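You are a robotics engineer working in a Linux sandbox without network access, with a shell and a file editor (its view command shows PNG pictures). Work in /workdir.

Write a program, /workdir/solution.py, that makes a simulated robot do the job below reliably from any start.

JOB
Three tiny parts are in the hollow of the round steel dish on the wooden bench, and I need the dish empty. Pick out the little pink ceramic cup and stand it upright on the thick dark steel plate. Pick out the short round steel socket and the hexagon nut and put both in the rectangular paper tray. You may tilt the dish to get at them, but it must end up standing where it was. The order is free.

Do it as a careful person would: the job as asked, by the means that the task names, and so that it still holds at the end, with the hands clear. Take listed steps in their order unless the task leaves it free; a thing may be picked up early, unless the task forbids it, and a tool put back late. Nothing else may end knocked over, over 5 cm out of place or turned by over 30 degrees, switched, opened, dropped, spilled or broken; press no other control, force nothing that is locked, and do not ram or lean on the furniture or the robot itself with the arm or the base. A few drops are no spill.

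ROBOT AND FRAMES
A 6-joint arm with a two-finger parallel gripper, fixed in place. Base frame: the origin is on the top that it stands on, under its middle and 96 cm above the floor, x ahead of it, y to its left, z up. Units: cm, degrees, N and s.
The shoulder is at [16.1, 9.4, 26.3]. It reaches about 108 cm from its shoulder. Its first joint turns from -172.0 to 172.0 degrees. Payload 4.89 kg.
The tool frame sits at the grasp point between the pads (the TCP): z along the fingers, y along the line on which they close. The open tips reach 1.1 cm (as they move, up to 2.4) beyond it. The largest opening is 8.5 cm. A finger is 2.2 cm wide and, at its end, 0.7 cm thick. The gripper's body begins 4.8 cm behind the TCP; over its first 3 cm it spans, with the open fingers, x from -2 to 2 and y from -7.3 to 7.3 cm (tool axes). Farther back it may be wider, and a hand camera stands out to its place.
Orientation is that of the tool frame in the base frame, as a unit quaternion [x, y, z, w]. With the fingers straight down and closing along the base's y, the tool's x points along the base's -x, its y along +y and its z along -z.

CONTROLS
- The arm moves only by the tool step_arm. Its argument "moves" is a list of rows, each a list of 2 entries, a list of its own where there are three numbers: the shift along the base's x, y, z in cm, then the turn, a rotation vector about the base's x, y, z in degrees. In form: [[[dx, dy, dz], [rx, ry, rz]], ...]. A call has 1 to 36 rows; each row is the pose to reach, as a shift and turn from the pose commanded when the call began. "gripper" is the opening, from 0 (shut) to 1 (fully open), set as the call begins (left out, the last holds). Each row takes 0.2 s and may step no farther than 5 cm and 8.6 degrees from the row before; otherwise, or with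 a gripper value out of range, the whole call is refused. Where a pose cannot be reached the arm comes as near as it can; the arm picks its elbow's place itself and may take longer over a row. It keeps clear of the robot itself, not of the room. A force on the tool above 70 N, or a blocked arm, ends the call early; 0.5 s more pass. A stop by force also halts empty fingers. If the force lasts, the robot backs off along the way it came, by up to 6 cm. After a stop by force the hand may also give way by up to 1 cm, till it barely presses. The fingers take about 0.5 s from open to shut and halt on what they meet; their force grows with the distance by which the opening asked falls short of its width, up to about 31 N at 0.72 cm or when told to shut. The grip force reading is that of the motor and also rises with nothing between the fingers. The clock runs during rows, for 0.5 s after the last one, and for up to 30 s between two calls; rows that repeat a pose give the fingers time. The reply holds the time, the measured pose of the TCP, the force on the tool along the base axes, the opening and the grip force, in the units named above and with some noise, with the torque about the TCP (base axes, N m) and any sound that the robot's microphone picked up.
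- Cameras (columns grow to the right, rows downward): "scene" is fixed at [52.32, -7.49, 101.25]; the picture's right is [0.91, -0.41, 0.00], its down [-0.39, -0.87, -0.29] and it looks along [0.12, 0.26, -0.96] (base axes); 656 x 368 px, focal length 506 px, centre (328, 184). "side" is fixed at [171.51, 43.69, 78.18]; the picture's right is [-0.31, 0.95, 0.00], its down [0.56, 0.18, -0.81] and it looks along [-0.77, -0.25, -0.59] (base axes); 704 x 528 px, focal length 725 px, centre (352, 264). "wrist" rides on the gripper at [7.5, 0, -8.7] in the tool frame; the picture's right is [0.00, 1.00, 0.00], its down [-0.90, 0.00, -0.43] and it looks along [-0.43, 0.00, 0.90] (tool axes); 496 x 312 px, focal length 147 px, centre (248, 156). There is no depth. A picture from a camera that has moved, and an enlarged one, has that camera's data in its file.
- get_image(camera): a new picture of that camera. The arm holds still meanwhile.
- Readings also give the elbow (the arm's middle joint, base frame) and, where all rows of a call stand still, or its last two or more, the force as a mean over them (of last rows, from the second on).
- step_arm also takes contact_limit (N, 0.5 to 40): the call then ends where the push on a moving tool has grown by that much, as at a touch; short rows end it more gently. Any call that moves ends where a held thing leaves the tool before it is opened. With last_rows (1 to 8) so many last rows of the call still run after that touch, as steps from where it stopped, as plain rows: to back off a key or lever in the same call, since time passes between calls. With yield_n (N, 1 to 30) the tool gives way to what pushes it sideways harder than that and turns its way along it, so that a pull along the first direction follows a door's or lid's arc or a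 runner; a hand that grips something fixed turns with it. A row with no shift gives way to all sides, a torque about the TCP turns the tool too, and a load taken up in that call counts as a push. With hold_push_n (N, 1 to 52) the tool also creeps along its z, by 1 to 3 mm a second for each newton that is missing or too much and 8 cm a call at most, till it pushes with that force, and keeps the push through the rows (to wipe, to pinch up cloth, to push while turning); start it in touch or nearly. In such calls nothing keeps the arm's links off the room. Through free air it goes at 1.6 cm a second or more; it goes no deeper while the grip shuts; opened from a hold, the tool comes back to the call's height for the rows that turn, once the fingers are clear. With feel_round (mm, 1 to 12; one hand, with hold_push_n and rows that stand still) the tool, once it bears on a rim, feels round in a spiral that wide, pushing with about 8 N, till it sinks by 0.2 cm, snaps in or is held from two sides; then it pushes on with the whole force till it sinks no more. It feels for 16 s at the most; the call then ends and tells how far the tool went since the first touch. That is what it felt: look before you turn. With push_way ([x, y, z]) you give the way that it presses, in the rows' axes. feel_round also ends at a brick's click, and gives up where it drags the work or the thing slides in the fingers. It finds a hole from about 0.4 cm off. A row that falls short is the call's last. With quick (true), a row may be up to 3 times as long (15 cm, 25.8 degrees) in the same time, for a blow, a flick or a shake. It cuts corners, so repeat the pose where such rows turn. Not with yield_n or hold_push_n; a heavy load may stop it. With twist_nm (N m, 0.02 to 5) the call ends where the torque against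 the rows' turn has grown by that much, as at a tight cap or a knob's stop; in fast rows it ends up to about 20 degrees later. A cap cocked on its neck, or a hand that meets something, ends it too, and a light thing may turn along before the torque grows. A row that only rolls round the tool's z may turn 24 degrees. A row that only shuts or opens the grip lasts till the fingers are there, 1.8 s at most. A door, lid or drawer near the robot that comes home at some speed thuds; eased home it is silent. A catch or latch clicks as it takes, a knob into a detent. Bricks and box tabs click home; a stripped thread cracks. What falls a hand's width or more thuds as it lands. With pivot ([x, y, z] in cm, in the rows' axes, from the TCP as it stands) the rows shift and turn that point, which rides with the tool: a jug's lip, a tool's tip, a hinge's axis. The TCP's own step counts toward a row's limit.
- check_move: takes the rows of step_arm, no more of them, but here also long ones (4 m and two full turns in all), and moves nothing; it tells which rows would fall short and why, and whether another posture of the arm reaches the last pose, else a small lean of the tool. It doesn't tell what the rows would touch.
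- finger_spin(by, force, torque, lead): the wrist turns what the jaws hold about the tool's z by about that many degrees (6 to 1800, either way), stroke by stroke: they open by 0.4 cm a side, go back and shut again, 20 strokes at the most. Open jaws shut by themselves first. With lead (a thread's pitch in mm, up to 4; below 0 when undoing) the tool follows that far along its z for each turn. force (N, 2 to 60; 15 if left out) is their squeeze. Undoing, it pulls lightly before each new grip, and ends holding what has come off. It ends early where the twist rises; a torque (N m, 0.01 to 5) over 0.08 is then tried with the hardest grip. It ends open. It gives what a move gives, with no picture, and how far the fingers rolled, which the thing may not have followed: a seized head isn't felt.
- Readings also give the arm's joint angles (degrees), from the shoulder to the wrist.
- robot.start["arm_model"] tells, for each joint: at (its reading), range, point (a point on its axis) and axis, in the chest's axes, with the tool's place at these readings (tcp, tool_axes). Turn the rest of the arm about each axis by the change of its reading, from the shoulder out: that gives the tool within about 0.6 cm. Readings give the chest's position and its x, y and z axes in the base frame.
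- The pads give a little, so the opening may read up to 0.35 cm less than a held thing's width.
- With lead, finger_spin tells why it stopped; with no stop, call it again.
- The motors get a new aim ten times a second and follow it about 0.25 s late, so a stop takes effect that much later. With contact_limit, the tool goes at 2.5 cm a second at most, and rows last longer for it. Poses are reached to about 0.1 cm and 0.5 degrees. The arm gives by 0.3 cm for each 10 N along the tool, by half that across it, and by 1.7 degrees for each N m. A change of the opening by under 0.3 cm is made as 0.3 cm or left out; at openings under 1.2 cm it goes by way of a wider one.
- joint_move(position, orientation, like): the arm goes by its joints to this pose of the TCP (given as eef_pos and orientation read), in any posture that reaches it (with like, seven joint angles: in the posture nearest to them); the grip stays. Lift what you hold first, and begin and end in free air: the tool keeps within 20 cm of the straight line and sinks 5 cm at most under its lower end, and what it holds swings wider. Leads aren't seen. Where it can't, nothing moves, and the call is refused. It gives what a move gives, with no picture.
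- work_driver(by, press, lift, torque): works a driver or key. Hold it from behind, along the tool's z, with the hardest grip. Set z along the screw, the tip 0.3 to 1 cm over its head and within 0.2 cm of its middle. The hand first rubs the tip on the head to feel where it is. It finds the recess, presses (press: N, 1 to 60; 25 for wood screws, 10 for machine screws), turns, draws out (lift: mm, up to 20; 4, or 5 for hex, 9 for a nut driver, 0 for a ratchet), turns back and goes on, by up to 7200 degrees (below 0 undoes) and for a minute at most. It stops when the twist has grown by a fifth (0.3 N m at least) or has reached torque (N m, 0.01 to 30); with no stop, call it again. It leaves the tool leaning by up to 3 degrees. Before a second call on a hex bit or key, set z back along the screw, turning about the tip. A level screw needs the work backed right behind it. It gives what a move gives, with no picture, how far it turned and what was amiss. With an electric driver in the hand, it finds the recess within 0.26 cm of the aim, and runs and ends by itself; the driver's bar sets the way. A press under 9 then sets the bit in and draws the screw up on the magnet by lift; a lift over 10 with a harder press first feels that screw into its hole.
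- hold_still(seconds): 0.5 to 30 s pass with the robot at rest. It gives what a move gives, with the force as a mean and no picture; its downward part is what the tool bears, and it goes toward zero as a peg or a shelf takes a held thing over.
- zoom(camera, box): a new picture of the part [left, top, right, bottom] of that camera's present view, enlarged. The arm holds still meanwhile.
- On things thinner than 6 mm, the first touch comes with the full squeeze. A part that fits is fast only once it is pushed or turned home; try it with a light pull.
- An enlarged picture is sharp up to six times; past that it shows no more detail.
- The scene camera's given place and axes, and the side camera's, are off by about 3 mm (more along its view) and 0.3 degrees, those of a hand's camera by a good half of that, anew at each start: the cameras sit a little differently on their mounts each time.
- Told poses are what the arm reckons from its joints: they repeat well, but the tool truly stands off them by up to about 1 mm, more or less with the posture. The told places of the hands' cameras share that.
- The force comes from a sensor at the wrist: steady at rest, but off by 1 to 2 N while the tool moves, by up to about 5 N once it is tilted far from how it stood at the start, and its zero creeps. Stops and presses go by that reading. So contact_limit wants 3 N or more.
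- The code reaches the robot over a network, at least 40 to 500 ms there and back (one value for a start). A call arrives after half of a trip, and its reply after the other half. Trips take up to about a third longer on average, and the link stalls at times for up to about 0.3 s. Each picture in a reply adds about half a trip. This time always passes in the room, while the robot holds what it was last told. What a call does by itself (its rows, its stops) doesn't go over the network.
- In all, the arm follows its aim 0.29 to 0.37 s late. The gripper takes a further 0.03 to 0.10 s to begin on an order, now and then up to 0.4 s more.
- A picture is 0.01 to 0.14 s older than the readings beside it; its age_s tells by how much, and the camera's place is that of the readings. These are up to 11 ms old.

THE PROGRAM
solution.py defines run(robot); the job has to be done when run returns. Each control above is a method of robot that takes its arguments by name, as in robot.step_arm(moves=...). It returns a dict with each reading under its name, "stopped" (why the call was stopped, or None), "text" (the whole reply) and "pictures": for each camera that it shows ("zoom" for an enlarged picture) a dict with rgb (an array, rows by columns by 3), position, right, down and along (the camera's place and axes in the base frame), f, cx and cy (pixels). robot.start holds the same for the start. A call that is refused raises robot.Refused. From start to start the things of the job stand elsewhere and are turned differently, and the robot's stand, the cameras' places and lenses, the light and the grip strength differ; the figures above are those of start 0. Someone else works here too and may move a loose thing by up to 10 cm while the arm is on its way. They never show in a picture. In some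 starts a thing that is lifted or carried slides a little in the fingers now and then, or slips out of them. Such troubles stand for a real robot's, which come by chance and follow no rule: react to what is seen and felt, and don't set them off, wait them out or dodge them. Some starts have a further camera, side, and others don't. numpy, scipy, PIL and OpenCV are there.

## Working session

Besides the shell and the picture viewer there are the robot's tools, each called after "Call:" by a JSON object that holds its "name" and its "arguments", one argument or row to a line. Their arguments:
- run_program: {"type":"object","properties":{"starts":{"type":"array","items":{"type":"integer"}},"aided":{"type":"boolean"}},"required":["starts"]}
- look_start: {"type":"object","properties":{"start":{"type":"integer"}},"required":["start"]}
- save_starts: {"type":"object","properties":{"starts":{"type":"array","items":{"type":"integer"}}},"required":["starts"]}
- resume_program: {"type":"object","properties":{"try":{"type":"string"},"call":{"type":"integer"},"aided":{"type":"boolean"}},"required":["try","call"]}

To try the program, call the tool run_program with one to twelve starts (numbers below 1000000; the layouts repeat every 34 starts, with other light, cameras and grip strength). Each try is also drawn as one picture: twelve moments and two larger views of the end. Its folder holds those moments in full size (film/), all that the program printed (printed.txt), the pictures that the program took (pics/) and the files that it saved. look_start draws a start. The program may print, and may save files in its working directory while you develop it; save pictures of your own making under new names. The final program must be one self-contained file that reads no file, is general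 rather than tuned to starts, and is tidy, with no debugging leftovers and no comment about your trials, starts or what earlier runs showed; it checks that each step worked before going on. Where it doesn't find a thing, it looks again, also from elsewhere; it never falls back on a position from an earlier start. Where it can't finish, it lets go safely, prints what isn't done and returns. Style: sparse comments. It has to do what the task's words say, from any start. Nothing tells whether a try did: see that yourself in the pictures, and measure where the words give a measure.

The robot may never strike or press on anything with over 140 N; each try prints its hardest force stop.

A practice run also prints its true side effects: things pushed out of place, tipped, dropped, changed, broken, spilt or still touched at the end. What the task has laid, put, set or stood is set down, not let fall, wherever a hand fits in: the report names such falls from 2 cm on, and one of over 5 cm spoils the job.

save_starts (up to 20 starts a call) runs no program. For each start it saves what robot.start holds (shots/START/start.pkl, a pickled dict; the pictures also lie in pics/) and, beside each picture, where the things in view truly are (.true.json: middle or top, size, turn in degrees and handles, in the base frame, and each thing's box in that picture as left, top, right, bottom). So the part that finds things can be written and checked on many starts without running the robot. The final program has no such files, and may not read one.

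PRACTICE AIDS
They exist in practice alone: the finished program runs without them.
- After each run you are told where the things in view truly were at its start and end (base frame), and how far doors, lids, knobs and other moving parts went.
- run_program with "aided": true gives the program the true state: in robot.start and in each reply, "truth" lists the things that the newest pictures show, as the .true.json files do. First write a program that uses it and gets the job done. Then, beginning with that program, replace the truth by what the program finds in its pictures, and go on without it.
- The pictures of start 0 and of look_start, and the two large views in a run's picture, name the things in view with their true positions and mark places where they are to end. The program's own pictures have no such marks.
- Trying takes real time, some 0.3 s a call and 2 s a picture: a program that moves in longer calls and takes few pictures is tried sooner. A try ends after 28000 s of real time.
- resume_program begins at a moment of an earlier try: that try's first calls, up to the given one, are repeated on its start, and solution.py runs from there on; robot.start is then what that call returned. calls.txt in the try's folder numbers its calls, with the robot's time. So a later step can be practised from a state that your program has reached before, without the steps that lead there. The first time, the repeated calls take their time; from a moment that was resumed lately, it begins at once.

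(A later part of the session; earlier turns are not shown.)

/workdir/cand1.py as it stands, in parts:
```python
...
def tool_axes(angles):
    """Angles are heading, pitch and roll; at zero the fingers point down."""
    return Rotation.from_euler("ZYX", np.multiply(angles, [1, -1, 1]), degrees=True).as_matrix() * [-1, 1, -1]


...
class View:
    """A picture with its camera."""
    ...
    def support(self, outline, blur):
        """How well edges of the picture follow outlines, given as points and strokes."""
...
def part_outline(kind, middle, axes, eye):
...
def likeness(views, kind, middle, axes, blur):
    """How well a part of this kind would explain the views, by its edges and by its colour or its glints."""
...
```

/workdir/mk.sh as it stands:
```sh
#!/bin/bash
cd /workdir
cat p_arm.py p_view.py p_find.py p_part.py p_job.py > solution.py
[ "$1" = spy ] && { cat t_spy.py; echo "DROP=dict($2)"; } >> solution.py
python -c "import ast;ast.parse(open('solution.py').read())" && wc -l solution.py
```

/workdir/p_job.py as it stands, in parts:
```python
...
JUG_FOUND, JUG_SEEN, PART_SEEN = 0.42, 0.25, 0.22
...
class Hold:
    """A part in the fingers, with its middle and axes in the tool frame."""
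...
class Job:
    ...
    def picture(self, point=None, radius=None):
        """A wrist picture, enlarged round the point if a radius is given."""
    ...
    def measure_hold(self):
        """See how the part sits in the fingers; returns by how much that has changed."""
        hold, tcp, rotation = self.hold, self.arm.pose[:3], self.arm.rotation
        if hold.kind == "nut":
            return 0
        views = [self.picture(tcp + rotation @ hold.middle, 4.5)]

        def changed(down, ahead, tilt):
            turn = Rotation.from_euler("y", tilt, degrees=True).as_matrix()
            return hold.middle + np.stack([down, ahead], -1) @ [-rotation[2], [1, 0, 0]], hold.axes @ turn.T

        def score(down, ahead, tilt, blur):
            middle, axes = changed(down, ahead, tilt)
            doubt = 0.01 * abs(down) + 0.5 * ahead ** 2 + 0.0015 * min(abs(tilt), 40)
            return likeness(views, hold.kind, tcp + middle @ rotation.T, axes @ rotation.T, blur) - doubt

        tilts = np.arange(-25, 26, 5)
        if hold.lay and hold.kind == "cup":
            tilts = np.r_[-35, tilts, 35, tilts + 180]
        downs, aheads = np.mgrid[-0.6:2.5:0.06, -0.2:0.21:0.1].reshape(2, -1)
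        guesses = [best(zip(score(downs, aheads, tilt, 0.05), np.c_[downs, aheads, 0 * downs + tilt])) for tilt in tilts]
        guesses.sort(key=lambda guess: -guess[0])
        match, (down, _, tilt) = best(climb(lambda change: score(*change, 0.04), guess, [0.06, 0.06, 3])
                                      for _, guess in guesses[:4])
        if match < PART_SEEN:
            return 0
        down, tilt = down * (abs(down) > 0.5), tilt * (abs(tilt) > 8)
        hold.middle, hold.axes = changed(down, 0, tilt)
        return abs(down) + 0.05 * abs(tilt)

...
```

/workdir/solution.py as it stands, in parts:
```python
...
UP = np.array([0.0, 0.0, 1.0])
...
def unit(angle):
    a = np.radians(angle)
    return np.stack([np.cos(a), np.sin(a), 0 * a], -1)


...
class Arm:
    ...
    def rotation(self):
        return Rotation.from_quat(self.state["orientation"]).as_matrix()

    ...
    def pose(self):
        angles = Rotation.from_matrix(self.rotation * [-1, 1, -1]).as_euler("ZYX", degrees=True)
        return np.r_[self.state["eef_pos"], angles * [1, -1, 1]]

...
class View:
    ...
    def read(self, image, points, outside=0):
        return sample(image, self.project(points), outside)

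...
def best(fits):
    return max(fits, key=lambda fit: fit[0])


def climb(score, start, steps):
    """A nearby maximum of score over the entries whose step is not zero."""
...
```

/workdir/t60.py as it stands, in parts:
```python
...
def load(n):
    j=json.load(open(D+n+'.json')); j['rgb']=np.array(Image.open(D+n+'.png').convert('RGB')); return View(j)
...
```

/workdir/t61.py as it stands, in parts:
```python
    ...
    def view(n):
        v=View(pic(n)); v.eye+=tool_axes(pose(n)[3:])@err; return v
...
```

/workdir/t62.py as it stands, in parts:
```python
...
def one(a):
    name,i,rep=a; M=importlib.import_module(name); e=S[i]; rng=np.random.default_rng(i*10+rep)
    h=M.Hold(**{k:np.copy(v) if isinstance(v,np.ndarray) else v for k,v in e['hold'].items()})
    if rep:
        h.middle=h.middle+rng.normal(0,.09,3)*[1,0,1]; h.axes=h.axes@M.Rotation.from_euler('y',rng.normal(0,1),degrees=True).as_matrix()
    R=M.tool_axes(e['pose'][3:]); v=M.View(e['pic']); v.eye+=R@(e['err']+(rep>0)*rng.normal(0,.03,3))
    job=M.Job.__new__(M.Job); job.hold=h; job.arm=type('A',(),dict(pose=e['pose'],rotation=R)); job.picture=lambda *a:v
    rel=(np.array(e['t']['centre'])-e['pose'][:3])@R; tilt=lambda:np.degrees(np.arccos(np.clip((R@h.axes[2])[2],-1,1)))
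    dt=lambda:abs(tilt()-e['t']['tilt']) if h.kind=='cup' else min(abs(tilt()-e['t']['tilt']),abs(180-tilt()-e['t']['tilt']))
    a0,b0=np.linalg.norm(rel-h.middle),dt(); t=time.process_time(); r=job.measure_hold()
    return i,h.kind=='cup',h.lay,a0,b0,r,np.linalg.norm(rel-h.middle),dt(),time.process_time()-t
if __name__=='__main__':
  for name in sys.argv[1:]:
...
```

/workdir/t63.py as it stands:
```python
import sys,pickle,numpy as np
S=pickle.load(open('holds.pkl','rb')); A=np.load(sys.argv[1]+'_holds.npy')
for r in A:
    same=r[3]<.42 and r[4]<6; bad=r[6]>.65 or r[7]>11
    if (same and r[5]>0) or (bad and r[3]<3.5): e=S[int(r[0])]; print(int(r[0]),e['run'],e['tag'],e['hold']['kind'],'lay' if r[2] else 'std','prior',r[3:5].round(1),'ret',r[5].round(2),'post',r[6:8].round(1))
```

View /workdir/ov.png

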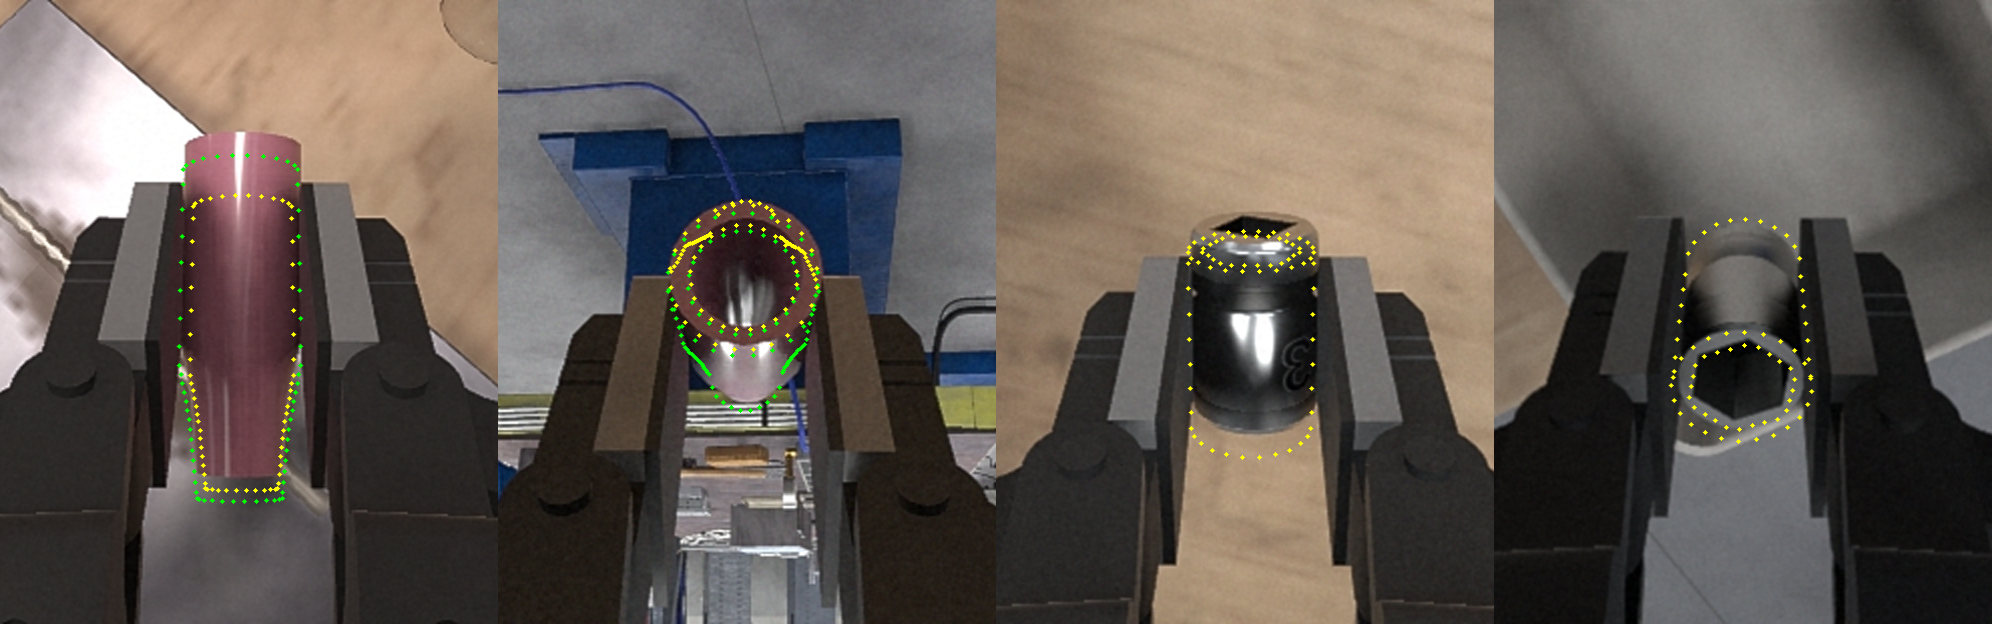

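```bash
cd /workdir && python - <<'E'
s=open('p_job.py').read()
s=s.replace('''            return hold.middle + np.stack([down, ahead], -1) @ [-rotation[2], [1, 0, 0]], hold.axes @ turn.T
''','''            return hold.middle + np.stack([down, ahead], -1) @ ways, hold.axes @ turn.T
''')
s=s.replace('''        views = [self.picture(tcp + rotation @ hold.middle, 4.5)]
''','''        views = [self.picture(tcp + rotation @ hold.middle, 4.5)]
        ways = np.array([-UP, unit(self.arm.pose[3])]) @ rotation
''')
s=s.replace("np.mgrid[-0.6:2.5:0.06, -0.2:0.21:0.1]","np.mgrid[-0.6:2.5:0.08, -0.48:0.5:0.08]").replace("0.5 * ahead ** 2","0.3 * ahead ** 2")
open('p_job.py','w').write(s)
E
./mk.sh && python - <<'E'
s=open('/workdir/solution.py').read()
s=s.replace("match, (down, _, tilt) = best(climb","match, (down, ahead, tilt) = best(climb").replace("        if match < PART_SEEN:\n            return 0\n        down","        self.fit = match, down, ahead, tilt, max(score(downs[downs<.5], aheads[downs<.5], t, .04).max() for t in (-5,0,5))\n        if match < PART_SEEN:\n            return 0\n        down")
open('/workdir/cand2.py','w').write(s)
s=open('/workdir/t62.py').read()
s=s.replace("time.process_time()-t\n","time.process_time()-t,*getattr(job,'fit',[0]*5)\n"); open('/workdir/t62.py','w').write(s)
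s=open('/workdir/t63.py').read()
s=s.replace("'post',r[6:8].round(1))","'post',r[6:8].round(1),'fit',r[9:].round(2).tolist())").replace("if (same and r[5]>0) or","if r[5]>0 or"); open('/workdir/t63.py','w').write(s)
E
OMP_NUM_THREADS=1 python t62.py cand2 && python t63.py cand2 && python - <<'E'
import numpy as np
A=np.load('/workdir/cand2_holds.npy')
for c in (1,0):
  for l in (0,1):
    B=A[(A[:,1]==c)&(A[:,2]==l)&(A[:,3]<.42)]; print(c,l,'match',np.percentile(B[:,9],[0,2,10,50,90]).round(2),'down',np.percentile(abs(B[:,10]),[50,90,99]).round(2),'ahead',np.percentile(abs(B[:,11]),[50,90,99]).round(2),'tilt',np.percentile(abs(B[:,12]),[50,90,99]).round(1))
E
```

```text
1243 solution.py
cand2 time 0.33 1.39
 cup std 519 unchanged 491 false alarm 4 bad 0 | changed 0 bad 0 | between bad 0
 cup lay 150 unchanged 147 false alarm 3 bad 3 | changed 3 bad 0 | between bad 0
 socket std 519 unchanged 502 false alarm 5 bad 1 | changed 9 bad 6 | between bad 0
 socket lay 72 unchanged 57 false alarm 7 bad 2 | changed 6 bad 5 | between bad 4
27 023_start346 pick/measure_hold cup std prior [0.2 1.3] ret 0.41 post [0.2 6.9] fit [0.45, 0.29, 0.09, 8.17, 0.44]
46 023_start349 pick/measure_hold cup lay prior [0. 0.] ret 2.65 post [ 1.3 27.9] fit [0.29, 1.25, -0.11, 27.93, 0.19]
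46 023_start349 pick/measure_hold cup lay prior [0.1 1.3] ret 2.51 post [ 1.3 27.6] fit [0.31, 1.2, -0.17, 26.29, 0.2]
46 023_start349 pick/measure_hold cup lay prior [0.  2.2] ret 2.55 post [ 1.3 28. ] fit [0.27, 1.26, -0.01, 25.79, 0.16]
51 023_start350 pick/measure_hold cup lay prior [ 1. 26.] ret 2.15 post [0.3 0.3] fit [0.32, -0.87, 0.07, -25.66, 0.18]
51 023_start350 pick/measure_hold cup lay prior [ 0.9 26.1] ret 2.11 post [0.3 0.5] fit [0.34, -0.83, 0.06, -25.6, 0.19]
51 023_start350 pick/measure_hold cup lay prior [ 1.  23.8] ret 2.05 post [0.3 0.5] fit [0.32, -0.88, 0.12, -23.29, 0.18]
71 023_start353 pick/measure_hold socket lay prior [0.3 1.6] ret 0.85 post [ 0.3 15.4] fit [0.31, 0.43, -0.16, -16.99, 0.3]
125 024_start360 pick/measure_hold socket lay prior [0.5 1. ] ret 1.67 post [ 0.8 13.7] fit [0.34, 0.94, -0.2, -14.72, 0.32]
125 024_start360 pick/measure_hold socket lay prior [0.5 0.3] ret 1.57 post [ 0.7 13.1] fit [0.33, 0.9, -0.16, -13.38, 0.3]
125 024_start360 pick/measure_hold socket lay prior [0.5 0. ] ret 1.55 post [ 0.7 12.9] fit [0.32, 0.91, -0.19, -12.87, 0.28]
141 025_start317 pick/measure_hold socket lay prior [0.3 1. ] ret 0.61 post [0.4 1. ] fit [0.47, 0.61, -0.2, -0.11, 0.47]
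142 025_start317 put/measure_hold socket lay prior [0.5 0.9] ret 0.65 post [0.5 0.8] fit [0.43, 0.0, -0.04, 12.93, 0.41]
142 025_start317 put/measure_hold socket lay prior [0.7 0.9] ret 0.91 post [0.7 0.8] fit [0.41, -0.13, -0.17, 18.2, 0.39]
142 025_start317 put/measure_hold socket lay prior [0.7 0.9] ret 0.72 post [0.7 0.8] fit [0.43, -0.2, 0.01, 14.32, 0.41]
143 025_start317 put/measure_hold socket lay prior [0.4 0.8] ret 0.46 post [0.4 0.8] fit [0.49, 0.1, 0.0, 9.1, 0.48]
146 025_start318 pick/measure_hold socket std prior [0.6 0.5] ret 0.55 post [0.2 0.5] fit [0.33, 0.55, 0.03, 0.78, 0.3]
175 025_start380 pick/measure_hold socket lay prior [0.2 0. ] ret 0.4 post [0.2 8. ] fit [0.23, -0.11, -0.03, -8.05, 0.21]
175 025_start380 pick/measure_hold socket lay prior [0.1 0.2] ret 1.74 post [ 0.8 19.3] fit [0.23, 0.79, 0.04, 19.12, 0.21]
176 025_start380 put/measure_hold socket lay prior [ 0.8 18.8] ret 0.94 post [0.8 0. ] fit [0.37, -0.47, 0.29, -18.79, 0.28]
176 025_start380 put/measure_hold socket lay prior [ 0.8 20.3] ret 1.59 post [0.5 0.8] fit [0.29, -0.61, 0.35, -19.57, 0.26]
176 025_start380 put/measure_hold socket lay prior [ 0.7 18.7] ret 0.95 post [0.7 0.2] fit [0.34, -0.37, 0.2, -18.9, 0.27]
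177 025_start380 put/measure_hold socket lay prior [ 0.7 10.8] ret 0.51 post [0.7 0.7] fit [0.33, -0.46, 0.27, -10.17, 0.29]
177 025_start380 put/measure_hold socket lay prior [ 0.6 10.1] ret 0.46 post [0.6 0.9] fit [0.41, -0.5, 0.27, -9.24, 0.34]
177 025_start380 put/measure_hold socket lay prior [0.7 8.7] ret 0.42 post [0.7 0.2] fit [0.33, -0.44, 0.3, -8.41, 0.3]
192 025_start386 pick/measure_hold socket std prior [0.2 0.7] ret 0.69 post [0.8 0.7] fit [0.24, 0.69, 0.16, 4.4, 0.21]
195 025_start388 put/measure_hold cup std prior [0.2 1. ] ret 0.5 post [0.4 1. ] fit [0.49, 0.5, 0.02, 2.04, 0.45]
196 025_start388 pick/measure_hold socket std prior [0.5 0. ] ret 0.76 post [0.3 0. ] fit [0.39, 0.76, 0.04, 0.58, 0.36]
196 025_start388 pick/measure_hold socket std prior [0.6 0.7] ret 0.95 post [0.4 0.7] fit [0.43, 0.95, 0.1, 1.11, 0.3]
196 025_start388 pick/measure_hold socket std prior [0.6 1. ] ret 0.79 post [0.2 1. ] fit [0.36, 0.79, -0.02, 1.39, 0.32]
220 026_start412 pick/measure_hold cup std prior [0.2 1.8] ret 0.5 post [0.3 1.8] fit [0.48, 0.5, 0.04, 3.38, 0.44]
253 026_start419 pick/measure_hold socket lay prior [0.4 1.7] ret 0.55 post [0.3 1.7] fit [0.26, 0.55, -0.08, 1.52, 0.25]
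254 026_start419 put/measure_hold socket lay prior [0.2 1. ] ret 0.56 post [0.4 1. ] fit [0.25, 0.56, 0.04, -2.46, 0.24]
288 027_start427 pick/measure_hold socket std prior [0.3 0.6] ret 0.56 post [0.4 0.6] fit [0.46, 0.56, 0.17, -0.19, 0.44]
298 027_start429 pick/measure_hold socket std prior [0.5 5. ] ret 0.69 post [0.2 5. ] fit [0.34, 0.69, 0.02, 4.71, 0.3]
298 027_start429 pick/measure_hold socket std prior [0.4 4.4] ret 0.56 post [0.2 4.4] fit [0.36, 0.56, 0.06, 5.54, 0.35]
298 027_start429 pick/measure_hold socket std prior [0.6 2.9] ret 0.85 post [0.3 2.9] fit [0.35, 0.85, -0.09, 7.33, 0.29]
328 031_start1102 put/measure_hold socket std prior [0.1 0.3] ret 0.59 post [0.6 0.3] fit [0.23, 0.59, 0.24, 2.42, 0.23]
352 032_start1163 put/measure_hold cup std prior [0.3 1.3] ret 0.52 post [0.4 1.3] fit [0.41, 0.52, -0.05, 2.77, 0.37]
358 032_start1170 put/measure_hold socket std prior [1.  0.1] ret 0.0 post [1.  0.1] fit [0.3, 0.37, 0.06, 3.31, 0.28]
358 032_start1170 put/measure_hold socket std prior [1.1 1.2] ret 0.0 post [1.1 1.2] fit [0.28, 0.29, -0.04, 2.04, 0.27]
358 032_start1170 put/measure_hold socket std prior [1.  1.1] ret 0.0 post [1.  1.1] fit [0.31, 0.46, 0.09, 1.9, 0.29]
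359 032_start1170 put/measure_hold socket std prior [1.  0.2] ret 0.0 post [1.  0.2] fit [0.31, 0.18, -0.03, 4.73, 0.3]
359 032_start1170 put/measure_hold socket std prior [1.1 0.1] ret 0.0 post [1.1 0.1] fit [0.33, 0.39, 0.18, 3.91, 0.32]
359 032_start1170 put/measure_hold socket std prior [0.9 0.2] ret 0.0 post [0.9 0.2] fit [0.3, 0.17, -0.08, 4.91, 0.29]
376 033_start1199 put/measure_hold socket std prior [0.4 0.5] ret 0.51 post [0.3 0.5] fit [0.25, -0.51, -0.04, -0.54, 0.24]
392 038_start2042 pick/measure_hold socket std prior [2.1 3. ] ret 2.19 post [0.2 3. ] fit [0.26, 2.19, -0.01, -0.37, 0.2]
392 038_start2042 pick/measure_hold socket std prior [2.2 2.9] ret 2.31 post [0.3 2.9] fit [0.26, 2.31, 0.0, -0.52, 0.2]
392 038_start2042 pick/measure_hold socket std prior [2.2 2.9] ret 2.19 post [0.2 2.9] fit [0.23, 2.19, -0.02, -0.24, 0.2]
1 0 match [0.26 0.3  0.36 0.43 0.48] down [0.16 0.29 0.44] ahead [0.05 0.13 0.18] tilt [0.7 2.1 6.7]
1 1 match [0.08 0.21 0.35 0.4  0.48] down [0.11 0.28 1.23] ahead [0.14 0.3  0.37] tilt [ 1.1  4.5 27.8]
0 0 match [0.18 0.23 0.28 0.38 0.44] down [0.17 0.32 0.51] ahead [0.06 0.14 0.24] tilt [0.5 1.6 3.5]
0 1 match [0.18 0.18 0.19 0.31 0.45] down [0.22 0.46 1.03] ahead [0.09 0.2  0.24] tilt [ 2.4 11.9 22.4]
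```

```bash
cd /workdir && python - <<'E'
s=open('/workdir/cand2.py').read()
s=s.replace("return likeness(views, hold.kind, tcp + middle @ rotation.T, axes @ rotation.T, blur) - doubt","return views[0].support(part_outline(hold.kind, tcp + middle @ rotation.T, axes @ rotation.T, views[0].eye), blur) - doubt")
open('/workdir/cand3.py','w').write(s)
E
OMP_NUM_THREADS=1 python t62.py cand3 && python t63.py cand3 | cut -c1-150 && python - <<'E'
import numpy as np
A=np.load('/workdir/cand3_holds.npy')
for c in (1,0):
  for l in (0,1):
    B=A[(A[:,1]==c)&(A[:,2]==l)&(A[:,3]<.42)]; print(c,l,'match',np.percentile(B[:,9],[0,2,10,50,90]).round(2),'down',np.percentile(abs(B[:,10]),[50,90,99]).round(2),'ahead',np.percentile(abs(B[:,11]),[50,90,99]).round(2),'tilt',np.percentile(abs(B[:,12]),[50,90,99]).round(1))
E
```

```text
cand3 time 0.27 0.61
 cup std 519 unchanged 491 false alarm 4 bad 0 | changed 0 bad 0 | between bad 0
 cup lay 150 unchanged 147 false alarm 1 bad 1 | changed 3 bad 0 | between bad 0
 socket std 519 unchanged 502 false alarm 5 bad 1 | changed 9 bad 6 | between bad 0
 socket lay 72 unchanged 57 false alarm 2 bad 1 | changed 6 bad 5 | between bad 4
27 023_start346 pick/measure_hold cup std prior [0.2 1.3] ret 0.41 post [0.2 6.9] fit [0.45, 0.29, 0.09, 8.17, 0.44]
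46 023_start349 pick/measure_hold cup lay prior [0.  2.2] ret 1.03 post [ 0.6 11.3] fit [0.3, 0.58, 0.06, 9.02, 0.29]
51 023_start350 pick/measure_hold cup lay prior [ 1. 26.] ret 2.11 post [0.3 0.4] fit [0.41, -0.83, 0.11, -25.56, 0.23]
51 023_start350 pick/measure_hold cup lay prior [ 0.9 26.1] ret 2.09 post [0.3 0.4] fit [0.43, -0.81, 0.08, -25.64, 0.24]
51 023_start350 pick/measure_hold cup lay prior [ 1.  23.8] ret 2.03 post [0.3 0.5] fit [0.4, -0.86, 0.15, -23.28, 0.23]
71 023_start353 pick/measure_hold socket lay prior [0.3 1.6] ret 0.88 post [ 0.3 15.9] fit [0.29, 0.4, -0.17, -17.57, 0.28]
125 024_start360 pick/measure_hold socket lay prior [0.5 1. ] ret 1.67 post [ 0.8 13.7] fit [0.32, 0.94, -0.2, -14.72, 0.3]
125 024_start360 pick/measure_hold socket lay prior [0.5 0.3] ret 1.57 post [ 0.7 13.1] fit [0.31, 0.9, -0.16, -13.38, 0.28]
125 024_start360 pick/measure_hold socket lay prior [0.5 0. ] ret 1.55 post [ 0.7 12.9] fit [0.3, 0.91, -0.19, -12.87, 0.26]
141 025_start317 pick/measure_hold socket lay prior [0.3 1. ] ret 0.61 post [0.4 1. ] fit [0.45, 0.61, -0.2, -0.11, 0.45]
142 025_start317 put/measure_hold socket lay prior [0.7 0.9] ret 0.0 post [0.7 0.9] fit [0.49, -0.15, -0.21, 0.69, 0.48]
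142 025_start317 put/measure_hold socket lay prior [0.7 0.9] ret 0.0 post [0.7 0.9] fit [0.51, -0.2, -0.03, -0.41, 0.5]
146 025_start318 pick/measure_hold socket std prior [0.6 0.5] ret 0.55 post [0.2 0.5] fit [0.33, 0.55, 0.03, 0.78, 0.3]
176 025_start380 put/measure_hold socket lay prior [ 0.8 18.8] ret 0.94 post [0.8 0. ] fit [0.37, -0.47, 0.29, -18.79, 0.28]
176 025_start380 put/measure_hold socket lay prior [ 0.8 20.3] ret 1.59 post [0.5 0.8] fit [0.29, -0.61, 0.35, -19.57, 0.26]
176 025_start380 put/measure_hold socket lay prior [ 0.7 18.7] ret 0.95 post [0.7 0.2] fit [0.34, -0.37, 0.2, -18.9, 0.27]
177 025_start380 put/measure_hold socket lay prior [ 0.7 10.8] ret 0.51 post [0.7 0.7] fit [0.33, -0.46, 0.27, -10.17, 0.29]
177 025_start380 put/measure_hold socket lay prior [ 0.6 10.1] ret 0.46 post [0.6 0.9] fit [0.41, -0.5, 0.27, -9.24, 0.34]
177 025_start380 put/measure_hold socket lay prior [0.7 8.7] ret 0.42 post [0.7 0.2] fit [0.33, -0.44, 0.3, -8.41, 0.3]
192 025_start386 pick/measure_hold socket std prior [0.2 0.7] ret 0.69 post [0.8 0.7] fit [0.24, 0.69, 0.16, 4.4, 0.21]
195 025_start388 put/measure_hold cup std prior [0.2 1. ] ret 0.5 post [0.4 1. ] fit [0.49, 0.5, 0.02, 2.04, 0.45]
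196 025_start388 pick/measure_hold socket std prior [0.5 0. ] ret 0.76 post [0.3 0. ] fit [0.39, 0.76, 0.04, 0.58, 0.36]
196 025_start388 pick/measure_hold socket std prior [0.6 0.7] ret 0.95 post [0.4 0.7] fit [0.43, 0.95, 0.1, 1.11, 0.3]
196 025_start388 pick/measure_hold socket std prior [0.6 1. ] ret 0.79 post [0.2 1. ] fit [0.36, 0.79, -0.02, 1.39, 0.32]
220 026_start412 pick/measure_hold cup std prior [0.2 1.8] ret 0.5 post [0.3 1.8] fit [0.48, 0.5, 0.04, 3.38, 0.44]
288 027_start427 pick/measure_hold socket std prior [0.3 0.6] ret 0.56 post [0.4 0.6] fit [0.46, 0.56, 0.17, -0.19, 0.44]
298 027_start429 pick/measure_hold socket std prior [0.5 5. ] ret 0.69 post [0.2 5. ] fit [0.34, 0.69, 0.02, 4.71, 0.3]
298 027_start429 pick/measure_hold socket std prior [0.4 4.4] ret 0.56 post [0.2 4.4] fit [0.36, 0.56, 0.06, 5.54, 0.35]
298 027_start429 pick/measure_hold socket std prior [0.6 2.9] ret 0.85 post [0.3 2.9] fit [0.35, 0.85, -0.09, 7.33, 0.29]
328 031_start1102 put/measure_hold socket std prior [0.1 0.3] ret 0.59 post [0.6 0.3] fit [0.23, 0.59, 0.24, 2.42, 0.23]
352 032_start1163 put/measure_hold cup std prior [0.3 1.3] ret 0.52 post [0.4 1.3] fit [0.41, 0.52, -0.05, 2.77, 0.37]
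358 032_start1170 put/measure_hold socket std prior [1.  0.1] ret 0.0 post [1.  0.1] fit [0.3, 0.36, 0.05, 3.46, 0.28]
358 032_start1170 put/measure_hold socket std prior [1.1 1.2] ret 0.0 post [1.1 1.2] fit [0.28, 0.29, -0.04, 2.04, 0.27]
358 032_start1170 put/measure_hold socket std prior [1.  1.1] ret 0.0 post [1.  1.1] fit [0.31, 0.45, 0.08, 2.02, 0.29]
359 032_start1170 put/measure_hold socket std prior [1.  0.2] ret 0.0 post [1.  0.2] fit [0.31, 0.18, -0.03, 4.73, 0.3]
359 032_start1170 put/measure_hold socket std prior [1.1 0.1] ret 0.0 post [1.1 0.1] fit [0.33, 0.39, 0.18, 3.91, 0.32]
359 032_start1170 put/measure_hold socket std prior [0.9 0.2] ret 0.0 post [0.9 0.2] fit [0.3, 0.17, -0.08, 4.91, 0.29]
376 033_start1199 put/measure_hold socket std prior [0.4 0.5] ret 0.51 post [0.3 0.5] fit [0.25, -0.51, -0.04, -0.54, 0.24]
392 038_start2042 pick/measure_hold socket std prior [2.1 3. ] ret 2.19 post [0.2 3. ] fit [0.26, 2.19, -0.01, -0.37, 0.2]
392 038_start2042 pick/measure_hold socket std prior [2.2 2.9] ret 2.29 post [0.2 2.9] fit [0.26, 2.29, -0.0, -0.57, 0.2]
392 038_start2042 pick/measure_hold socket std prior [2.2 2.9] ret 2.19 post [0.2 2.9] fit [0.23, 2.19, -0.02, -0.24, 0.2]
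1 0 match [0.26 0.3  0.36 0.43 0.48] down [0.16 0.29 0.44] ahead [0.05 0.12 0.18] tilt [0.7 2.1 6.7]
1 1 match [0.09 0.29 0.37 0.42 0.49] down [0.11 0.27 0.39] ahead [0.14 0.3  0.39] tilt [ 1.1  4.2 29. ]
0 0 match [0.18 0.23 0.28 0.38 0.44] down [0.17 0.32 0.51] ahead [0.06 0.14 0.24] tilt [0.5 1.6 3.5]
0 1 match [0.17 0.17 0.19 0.35 0.43] down [0.22 0.44 0.93] ahead [0.11 0.19 0.24] tilt [ 1.3  5.4 21.5]
```

```bash
cd /workdir && python - <<'E'
s=open('p_job.py').read()
a=s.index("        views = [self.picture(tcp + rotation @ hold.middle, 4.5)]"); b=s.index("        down, tilt = down * (abs(down) > 0.5)")
new='''        view = self.picture(tcp + rotation @ hold.middle, 4.5)
        ways = np.array([-UP, unit(self.arm.pose[3])]) @ rotation

        def changed(down, ahead, tilt):
            turn = Rotation.from_euler("y", tilt, degrees=True).as_matrix()
            return hold.middle + np.stack([down, ahead], -1) @ ways, hold.axes @ turn.T

        def score(down, ahead, tilt):
            middle, axes = changed(down, ahead, tilt)
            outline = part_outline(hold.kind, tcp + middle @ rotation.T, axes @ rotation.T, view.eye)
            return view.support(outline, 0.04) - 0.01 * abs(down) - 0.3 * ahead ** 2 - 0.0015 * min(abs(tilt), 40)

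        tilts = np.arange(-25, 26, 5)
        if hold.lay and hold.kind == "cup":
            tilts = np.r_[-35, tilts, 35, tilts + 180]
        shifts = np.mgrid[-0.6:2.5:0.07, -0.48:0.5:0.08].reshape(2, -1)
        guesses = [best(zip(score(*shifts, tilt), np.insert(shifts.T, 2, tilt, axis=1))) for tilt in tilts]
        guesses.sort(key=lambda guess: -guess[0])
        match, (down, _, tilt) = best(climb(lambda c: score(*c), guess, [0.06, 0.06, 3]) for _, guess in guesses[:4])
        unchanged = score(*shifts[:, shifts[0] < 0.5], 0).max()
        if match < max(PART_SEEN, unchanged + 0.03):
            return 0
'''
open('p_job.py','w').write(s[:a]+new+s[b:])
E
./mk.sh && awk 'length>120' solution.py | wc -l && cp solution.py cand4.py && OMP_NUM_THREADS=1 python t62.py cand4 && python t63.py cand4 | cut -c1-105 && sed -n '/def measure_hold/,/# Handling/p' solution.py
```

```text
1243 solution.py
0
cand4 time 0.31 0.63
 cup std 519 unchanged 491 false alarm 3 bad 0 | changed 0 bad 0 | between bad 0
 cup lay 150 unchanged 147 false alarm 0 bad 0 | changed 3 bad 0 | between bad 0
 socket std 519 unchanged 502 false alarm 1 bad 0 | changed 9 bad 6 | between bad 0
 socket lay 72 unchanged 57 false alarm 1 bad 1 | changed 6 bad 6 | between bad 4
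51 023_start350 pick/measure_hold cup lay prior [ 1. 26.] ret 2.11 post [0.3 0.4] fit [0.0, 0.0, 0.0, 0.0
51 023_start350 pick/measure_hold cup lay prior [ 0.9 26.1] ret 2.09 post [0.3 0.4] fit [0.0, 0.0, 0.0, 0
51 023_start350 pick/measure_hold cup lay prior [ 1.  23.8] ret 2.02 post [0.3 0.6] fit [0.0, 0.0, 0.0, 0
71 023_start353 pick/measure_hold socket lay prior [0.3 1.6] ret 0.88 post [ 0.3 15.9] fit [0.0, 0.0, 0.0
125 024_start360 pick/measure_hold socket lay prior [0.5 1. ] ret 1.67 post [ 0.8 13.7] fit [0.0, 0.0, 0.
125 024_start360 pick/measure_hold socket lay prior [0.5 0.3] ret 1.56 post [ 0.7 13.6] fit [0.0, 0.0, 0.
125 024_start360 pick/measure_hold socket lay prior [0.5 0. ] ret 1.51 post [ 0.7 13.4] fit [0.0, 0.0, 0.
142 025_start317 put/measure_hold socket lay prior [0.7 0.9] ret 0.0 post [0.7 0.9] fit [0.0, 0.0, 0.0, 0
142 025_start317 put/measure_hold socket lay prior [0.7 0.9] ret 0.0 post [0.7 0.9] fit [0.0, 0.0, 0.0, 0
176 025_start380 put/measure_hold socket lay prior [ 0.8 18.8] ret 0.94 post [0.8 0. ] fit [0.0, 0.0, 0.0
176 025_start380 put/measure_hold socket lay prior [ 0.8 20.3] ret 0.0 post [ 0.8 20.3] fit [0.0, 0.0, 0.
176 025_start380 put/measure_hold socket lay prior [ 0.7 18.7] ret 0.95 post [0.7 0.2] fit [0.0, 0.0, 0.0
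177 025_start380 put/measure_hold socket lay prior [ 0.7 10.8] ret 0.5 post [0.7 0.8] fit [0.0, 0.0, 0.0,
177 025_start380 put/measure_hold socket lay prior [ 0.6 10.1] ret 0.45 post [0.6 1.1] fit [0.0, 0.0, 0.0
177 025_start380 put/measure_hold socket lay prior [0.7 8.7] ret 0.42 post [0.7 0.3] fit [0.0, 0.0, 0.0, 
195 025_start388 put/measure_hold cup std prior [0.2 1. ] ret 0.5 post [0.4 1. ] fit [0.0, 0.0, 0.0, 0.0,
196 025_start388 pick/measure_hold socket std prior [0.5 0. ] ret 0.76 post [0.3 0. ] fit [0.0, 0.0, 0.0,
196 025_start388 pick/measure_hold socket std prior [0.6 0.7] ret 0.95 post [0.4 0.7] fit [0.0, 0.0, 0.0,
196 025_start388 pick/measure_hold socket std prior [0.6 1. ] ret 0.8 post [0.3 1. ] fit [0.0, 0.0, 0.0, 
220 026_start412 pick/measure_hold cup std prior [0.2 1.8] ret 0.5 post [0.3 1.8] fit [0.0, 0.0, 0.0, 0.0
298 027_start429 pick/measure_hold socket std prior [0.5 5. ] ret 0.69 post [0.2 5. ] fit [0.0, 0.0, 0.0,
298 027_start429 pick/measure_hold socket std prior [0.4 4.4] ret 0.59 post [0.2 4.4] fit [0.0, 0.0, 0.0,
298 027_start429 pick/measure_hold socket std prior [0.6 2.9] ret 0.86 post [0.3 2.9] fit [0.0, 0.0, 0.0,
352 032_start1163 put/measure_hold cup std prior [0.3 1.3] ret 0.52 post [0.4 1.3] fit [0.0, 0.0, 0.0, 0.
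358 032_start1170 put/measure_hold socket std prior [1.  0.1] ret 0.0 post [1.  0.1] fit [0.0, 0.0, 0.0, 
358 032_start1170 put/measure_hold socket std prior [1.1 1.2] ret 0.0 post [1.1 1.2] fit [0.0, 0.0, 0.0, 
358 032_start1170 put/measure_hold socket std prior [1.  1.1] ret 0.0 post [1.  1.1] fit [0.0, 0.0, 0.0, 
359 032_start1170 put/measure_hold socket std prior [1.  0.2] ret 0.0 post [1.  0.2] fit [0.0, 0.0, 0.0, 
359 032_start1170 put/measure_hold socket std prior [1.1 0.1] ret 0.0 post [1.1 0.1] fit [0.0, 0.0, 0.0, 
359 032_start1170 put/measure_hold socket std prior [0.9 0.2] ret 0.0 post [0.9 0.2] fit [0.0, 0.0, 0.0, 
392 038_start2042 pick/measure_hold socket std prior [2.1 3. ] ret 2.19 post [0.2 3. ] fit [0.0, 0.0, 0.0
392 038_start2042 pick/measure_hold socket std prior [2.2 2.9] ret 2.31 post [0.3 2.9] fit [0.0, 0.0, 0.0
392 038_start2042 pick/measure_hold socket std prior [2.2 2.9] ret 2.22 post [0.2 2.9] fit [0.0, 0.0, 0.0
    def measure_hold(self):
        """See how the part sits in the fingers; returns by how much that has changed."""
        hold, tcp, rotation = self.hold, self.arm.pose[:3], self.arm.rotation
        if hold.kind == "nut":
            return 0
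        view = self.picture(tcp + rotation @ hold.middle, 4.5)
        ways = np.array([-UP, unit(self.arm.pose[3])]) @ rotation

        def changed(down, ahead, tilt):
            turn = Rotation.from_euler("y", tilt, degrees=True).as_matrix()
            return hold.middle + np.stack([down, ahead], -1) @ ways, hold.axes @ turn.T

        def score(down, ahead, tilt):
            middle, axes = changed(down, ahead, tilt)
            outline = part_outline(hold.kind, tcp + middle @ rotation.T, axes @ rotation.T, view.eye)
            return view.support(outline, 0.04) - 0.01 * abs(down) - 0.3 * ahead ** 2 - 0.0015 * min(abs(tilt), 40)

        tilts = np.arange(-25, 26, 5)
        if hold.lay and hold.kind == "cup":
            tilts = np.r_[-35, tilts, 35, tilts + 180]
        shifts = np.mgrid[-0.6:2.5:0.07, -0.48:0.5:0.08].reshape(2, -1)
        guesses = [best(zip(score(*shifts, tilt), np.insert(shifts.T, 2, tilt, axis=1))) for tilt in tilts]
        guesses.sort(key=lambda guess: -guess[0])
        match, (down, _, tilt) = best(climb(lambda c: score(*c), guess, [0.06, 0.06, 3]) for _, guess in guesses[:4])
        unchanged = score(*shifts[:, shifts[0] < 0.5], 0).max()
        if match < max(PART_SEEN, unchanged + 0.03):
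            return 0
        down, tilt = down * (abs(down) > 0.5), tilt * (abs(tilt) > 8)
        hold.middle, hold.axes = changed(down, 0, tilt)
        return abs(down) + 0.05 * abs(tilt)

    # Handling
```

```bash
cd /workdir && cat > t65.py <<'E'
import sys,pickle,numpy as np,cv2,importlib
from multiprocessing import Pool
cv2.setNumThreads(1)
S=pickle.load(open('holds.pkl','rb'))
def one(a):
    name,i,mode,rep=a; M=importlib.import_module(name); e=S[i]; rng=np.random.default_rng(i*1000+rep)
    h=M.Hold(**{k:np.copy(v) if isinstance(v,np.ndarray) else v for k,v in e['hold'].items()}); R=M.tool_axes(e['pose'][3:]); m0,a0=h.middle.copy(),h.axes.copy()
    rel=(np.array(e['t']['centre'])-e['pose'][:3])@R
    if np.linalg.norm(rel-m0)>.42 or (h.kind=='cup' and abs(np.degrees(np.arccos(np.clip((R@a0[2])[2],-1,1)))-e['t']['tilt'])>6): return None
    tilt=rng.normal(0,1)
    if mode=='slide': h.middle=h.middle+rng.uniform(.8,2)*R[2]
    if mode=='turn': tilt=rng.choice([-1,1])*rng.uniform(12,24)
    h.middle=h.middle+rng.normal(0,.12 if mode=='same' else .05,3)*[1,0,1]; h.axes=h.axes@M.Rotation.from_euler('y',tilt,degrees=True).as_matrix()
    v=M.View(e['pic']); v.eye+=R@(e['err']+rng.normal(0,.03,3))
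    job=M.Job.__new__(M.Job); job.hold=h; job.arm=type('A',(),dict(pose=e['pose'],rotation=R)); job.picture=lambda *a:v
    job.measure_hold()
    return h.kind=='cup',np.linalg.norm(rel-h.middle)<.7 and np.degrees(np.arccos(np.clip(h.axes[2]@a0[2],-1,1)))<10
if __name__=='__main__':
  P=Pool(2); k=next(i for i,e in enumerate(S) if e['run']=='2042_043_zoom')
  for name in sys.argv[1:]:
    print(name,'picture 043 right:',np.mean([r[1] for r in P.map(one,[(name,k,'same',r) for r in range(200)])]))
    for mode in ('slide','turn'):
        A=np.array([r for r in P.map(one,[(name,i,mode,0) for i in range(0,len(S),2)],10) if r])
        print('  ',mode,'cup',A[A[:,0]==1,1].sum(),'/',A[:,0].sum(),'socket',A[A[:,0]==0,1].sum(),'/',(A[:,0]==0).sum())
E
OMP_NUM_THREADS=1 python t65.py final_v2 cand4
```

```text
final_v2 picture 043 right: 0.985
   slide cup 109 / 111 socket 84 / 92
   turn cup 97 / 111 socket 81 / 92
cand4 picture 043 right: 1.0
   slide cup 110 / 111 socket 84 / 92
   turn cup 98 / 111 socket 80 / 92
```

```bash
cd /workdir && ./mk.sh spy "cup=1"
```

```text
1329 solution.py
```

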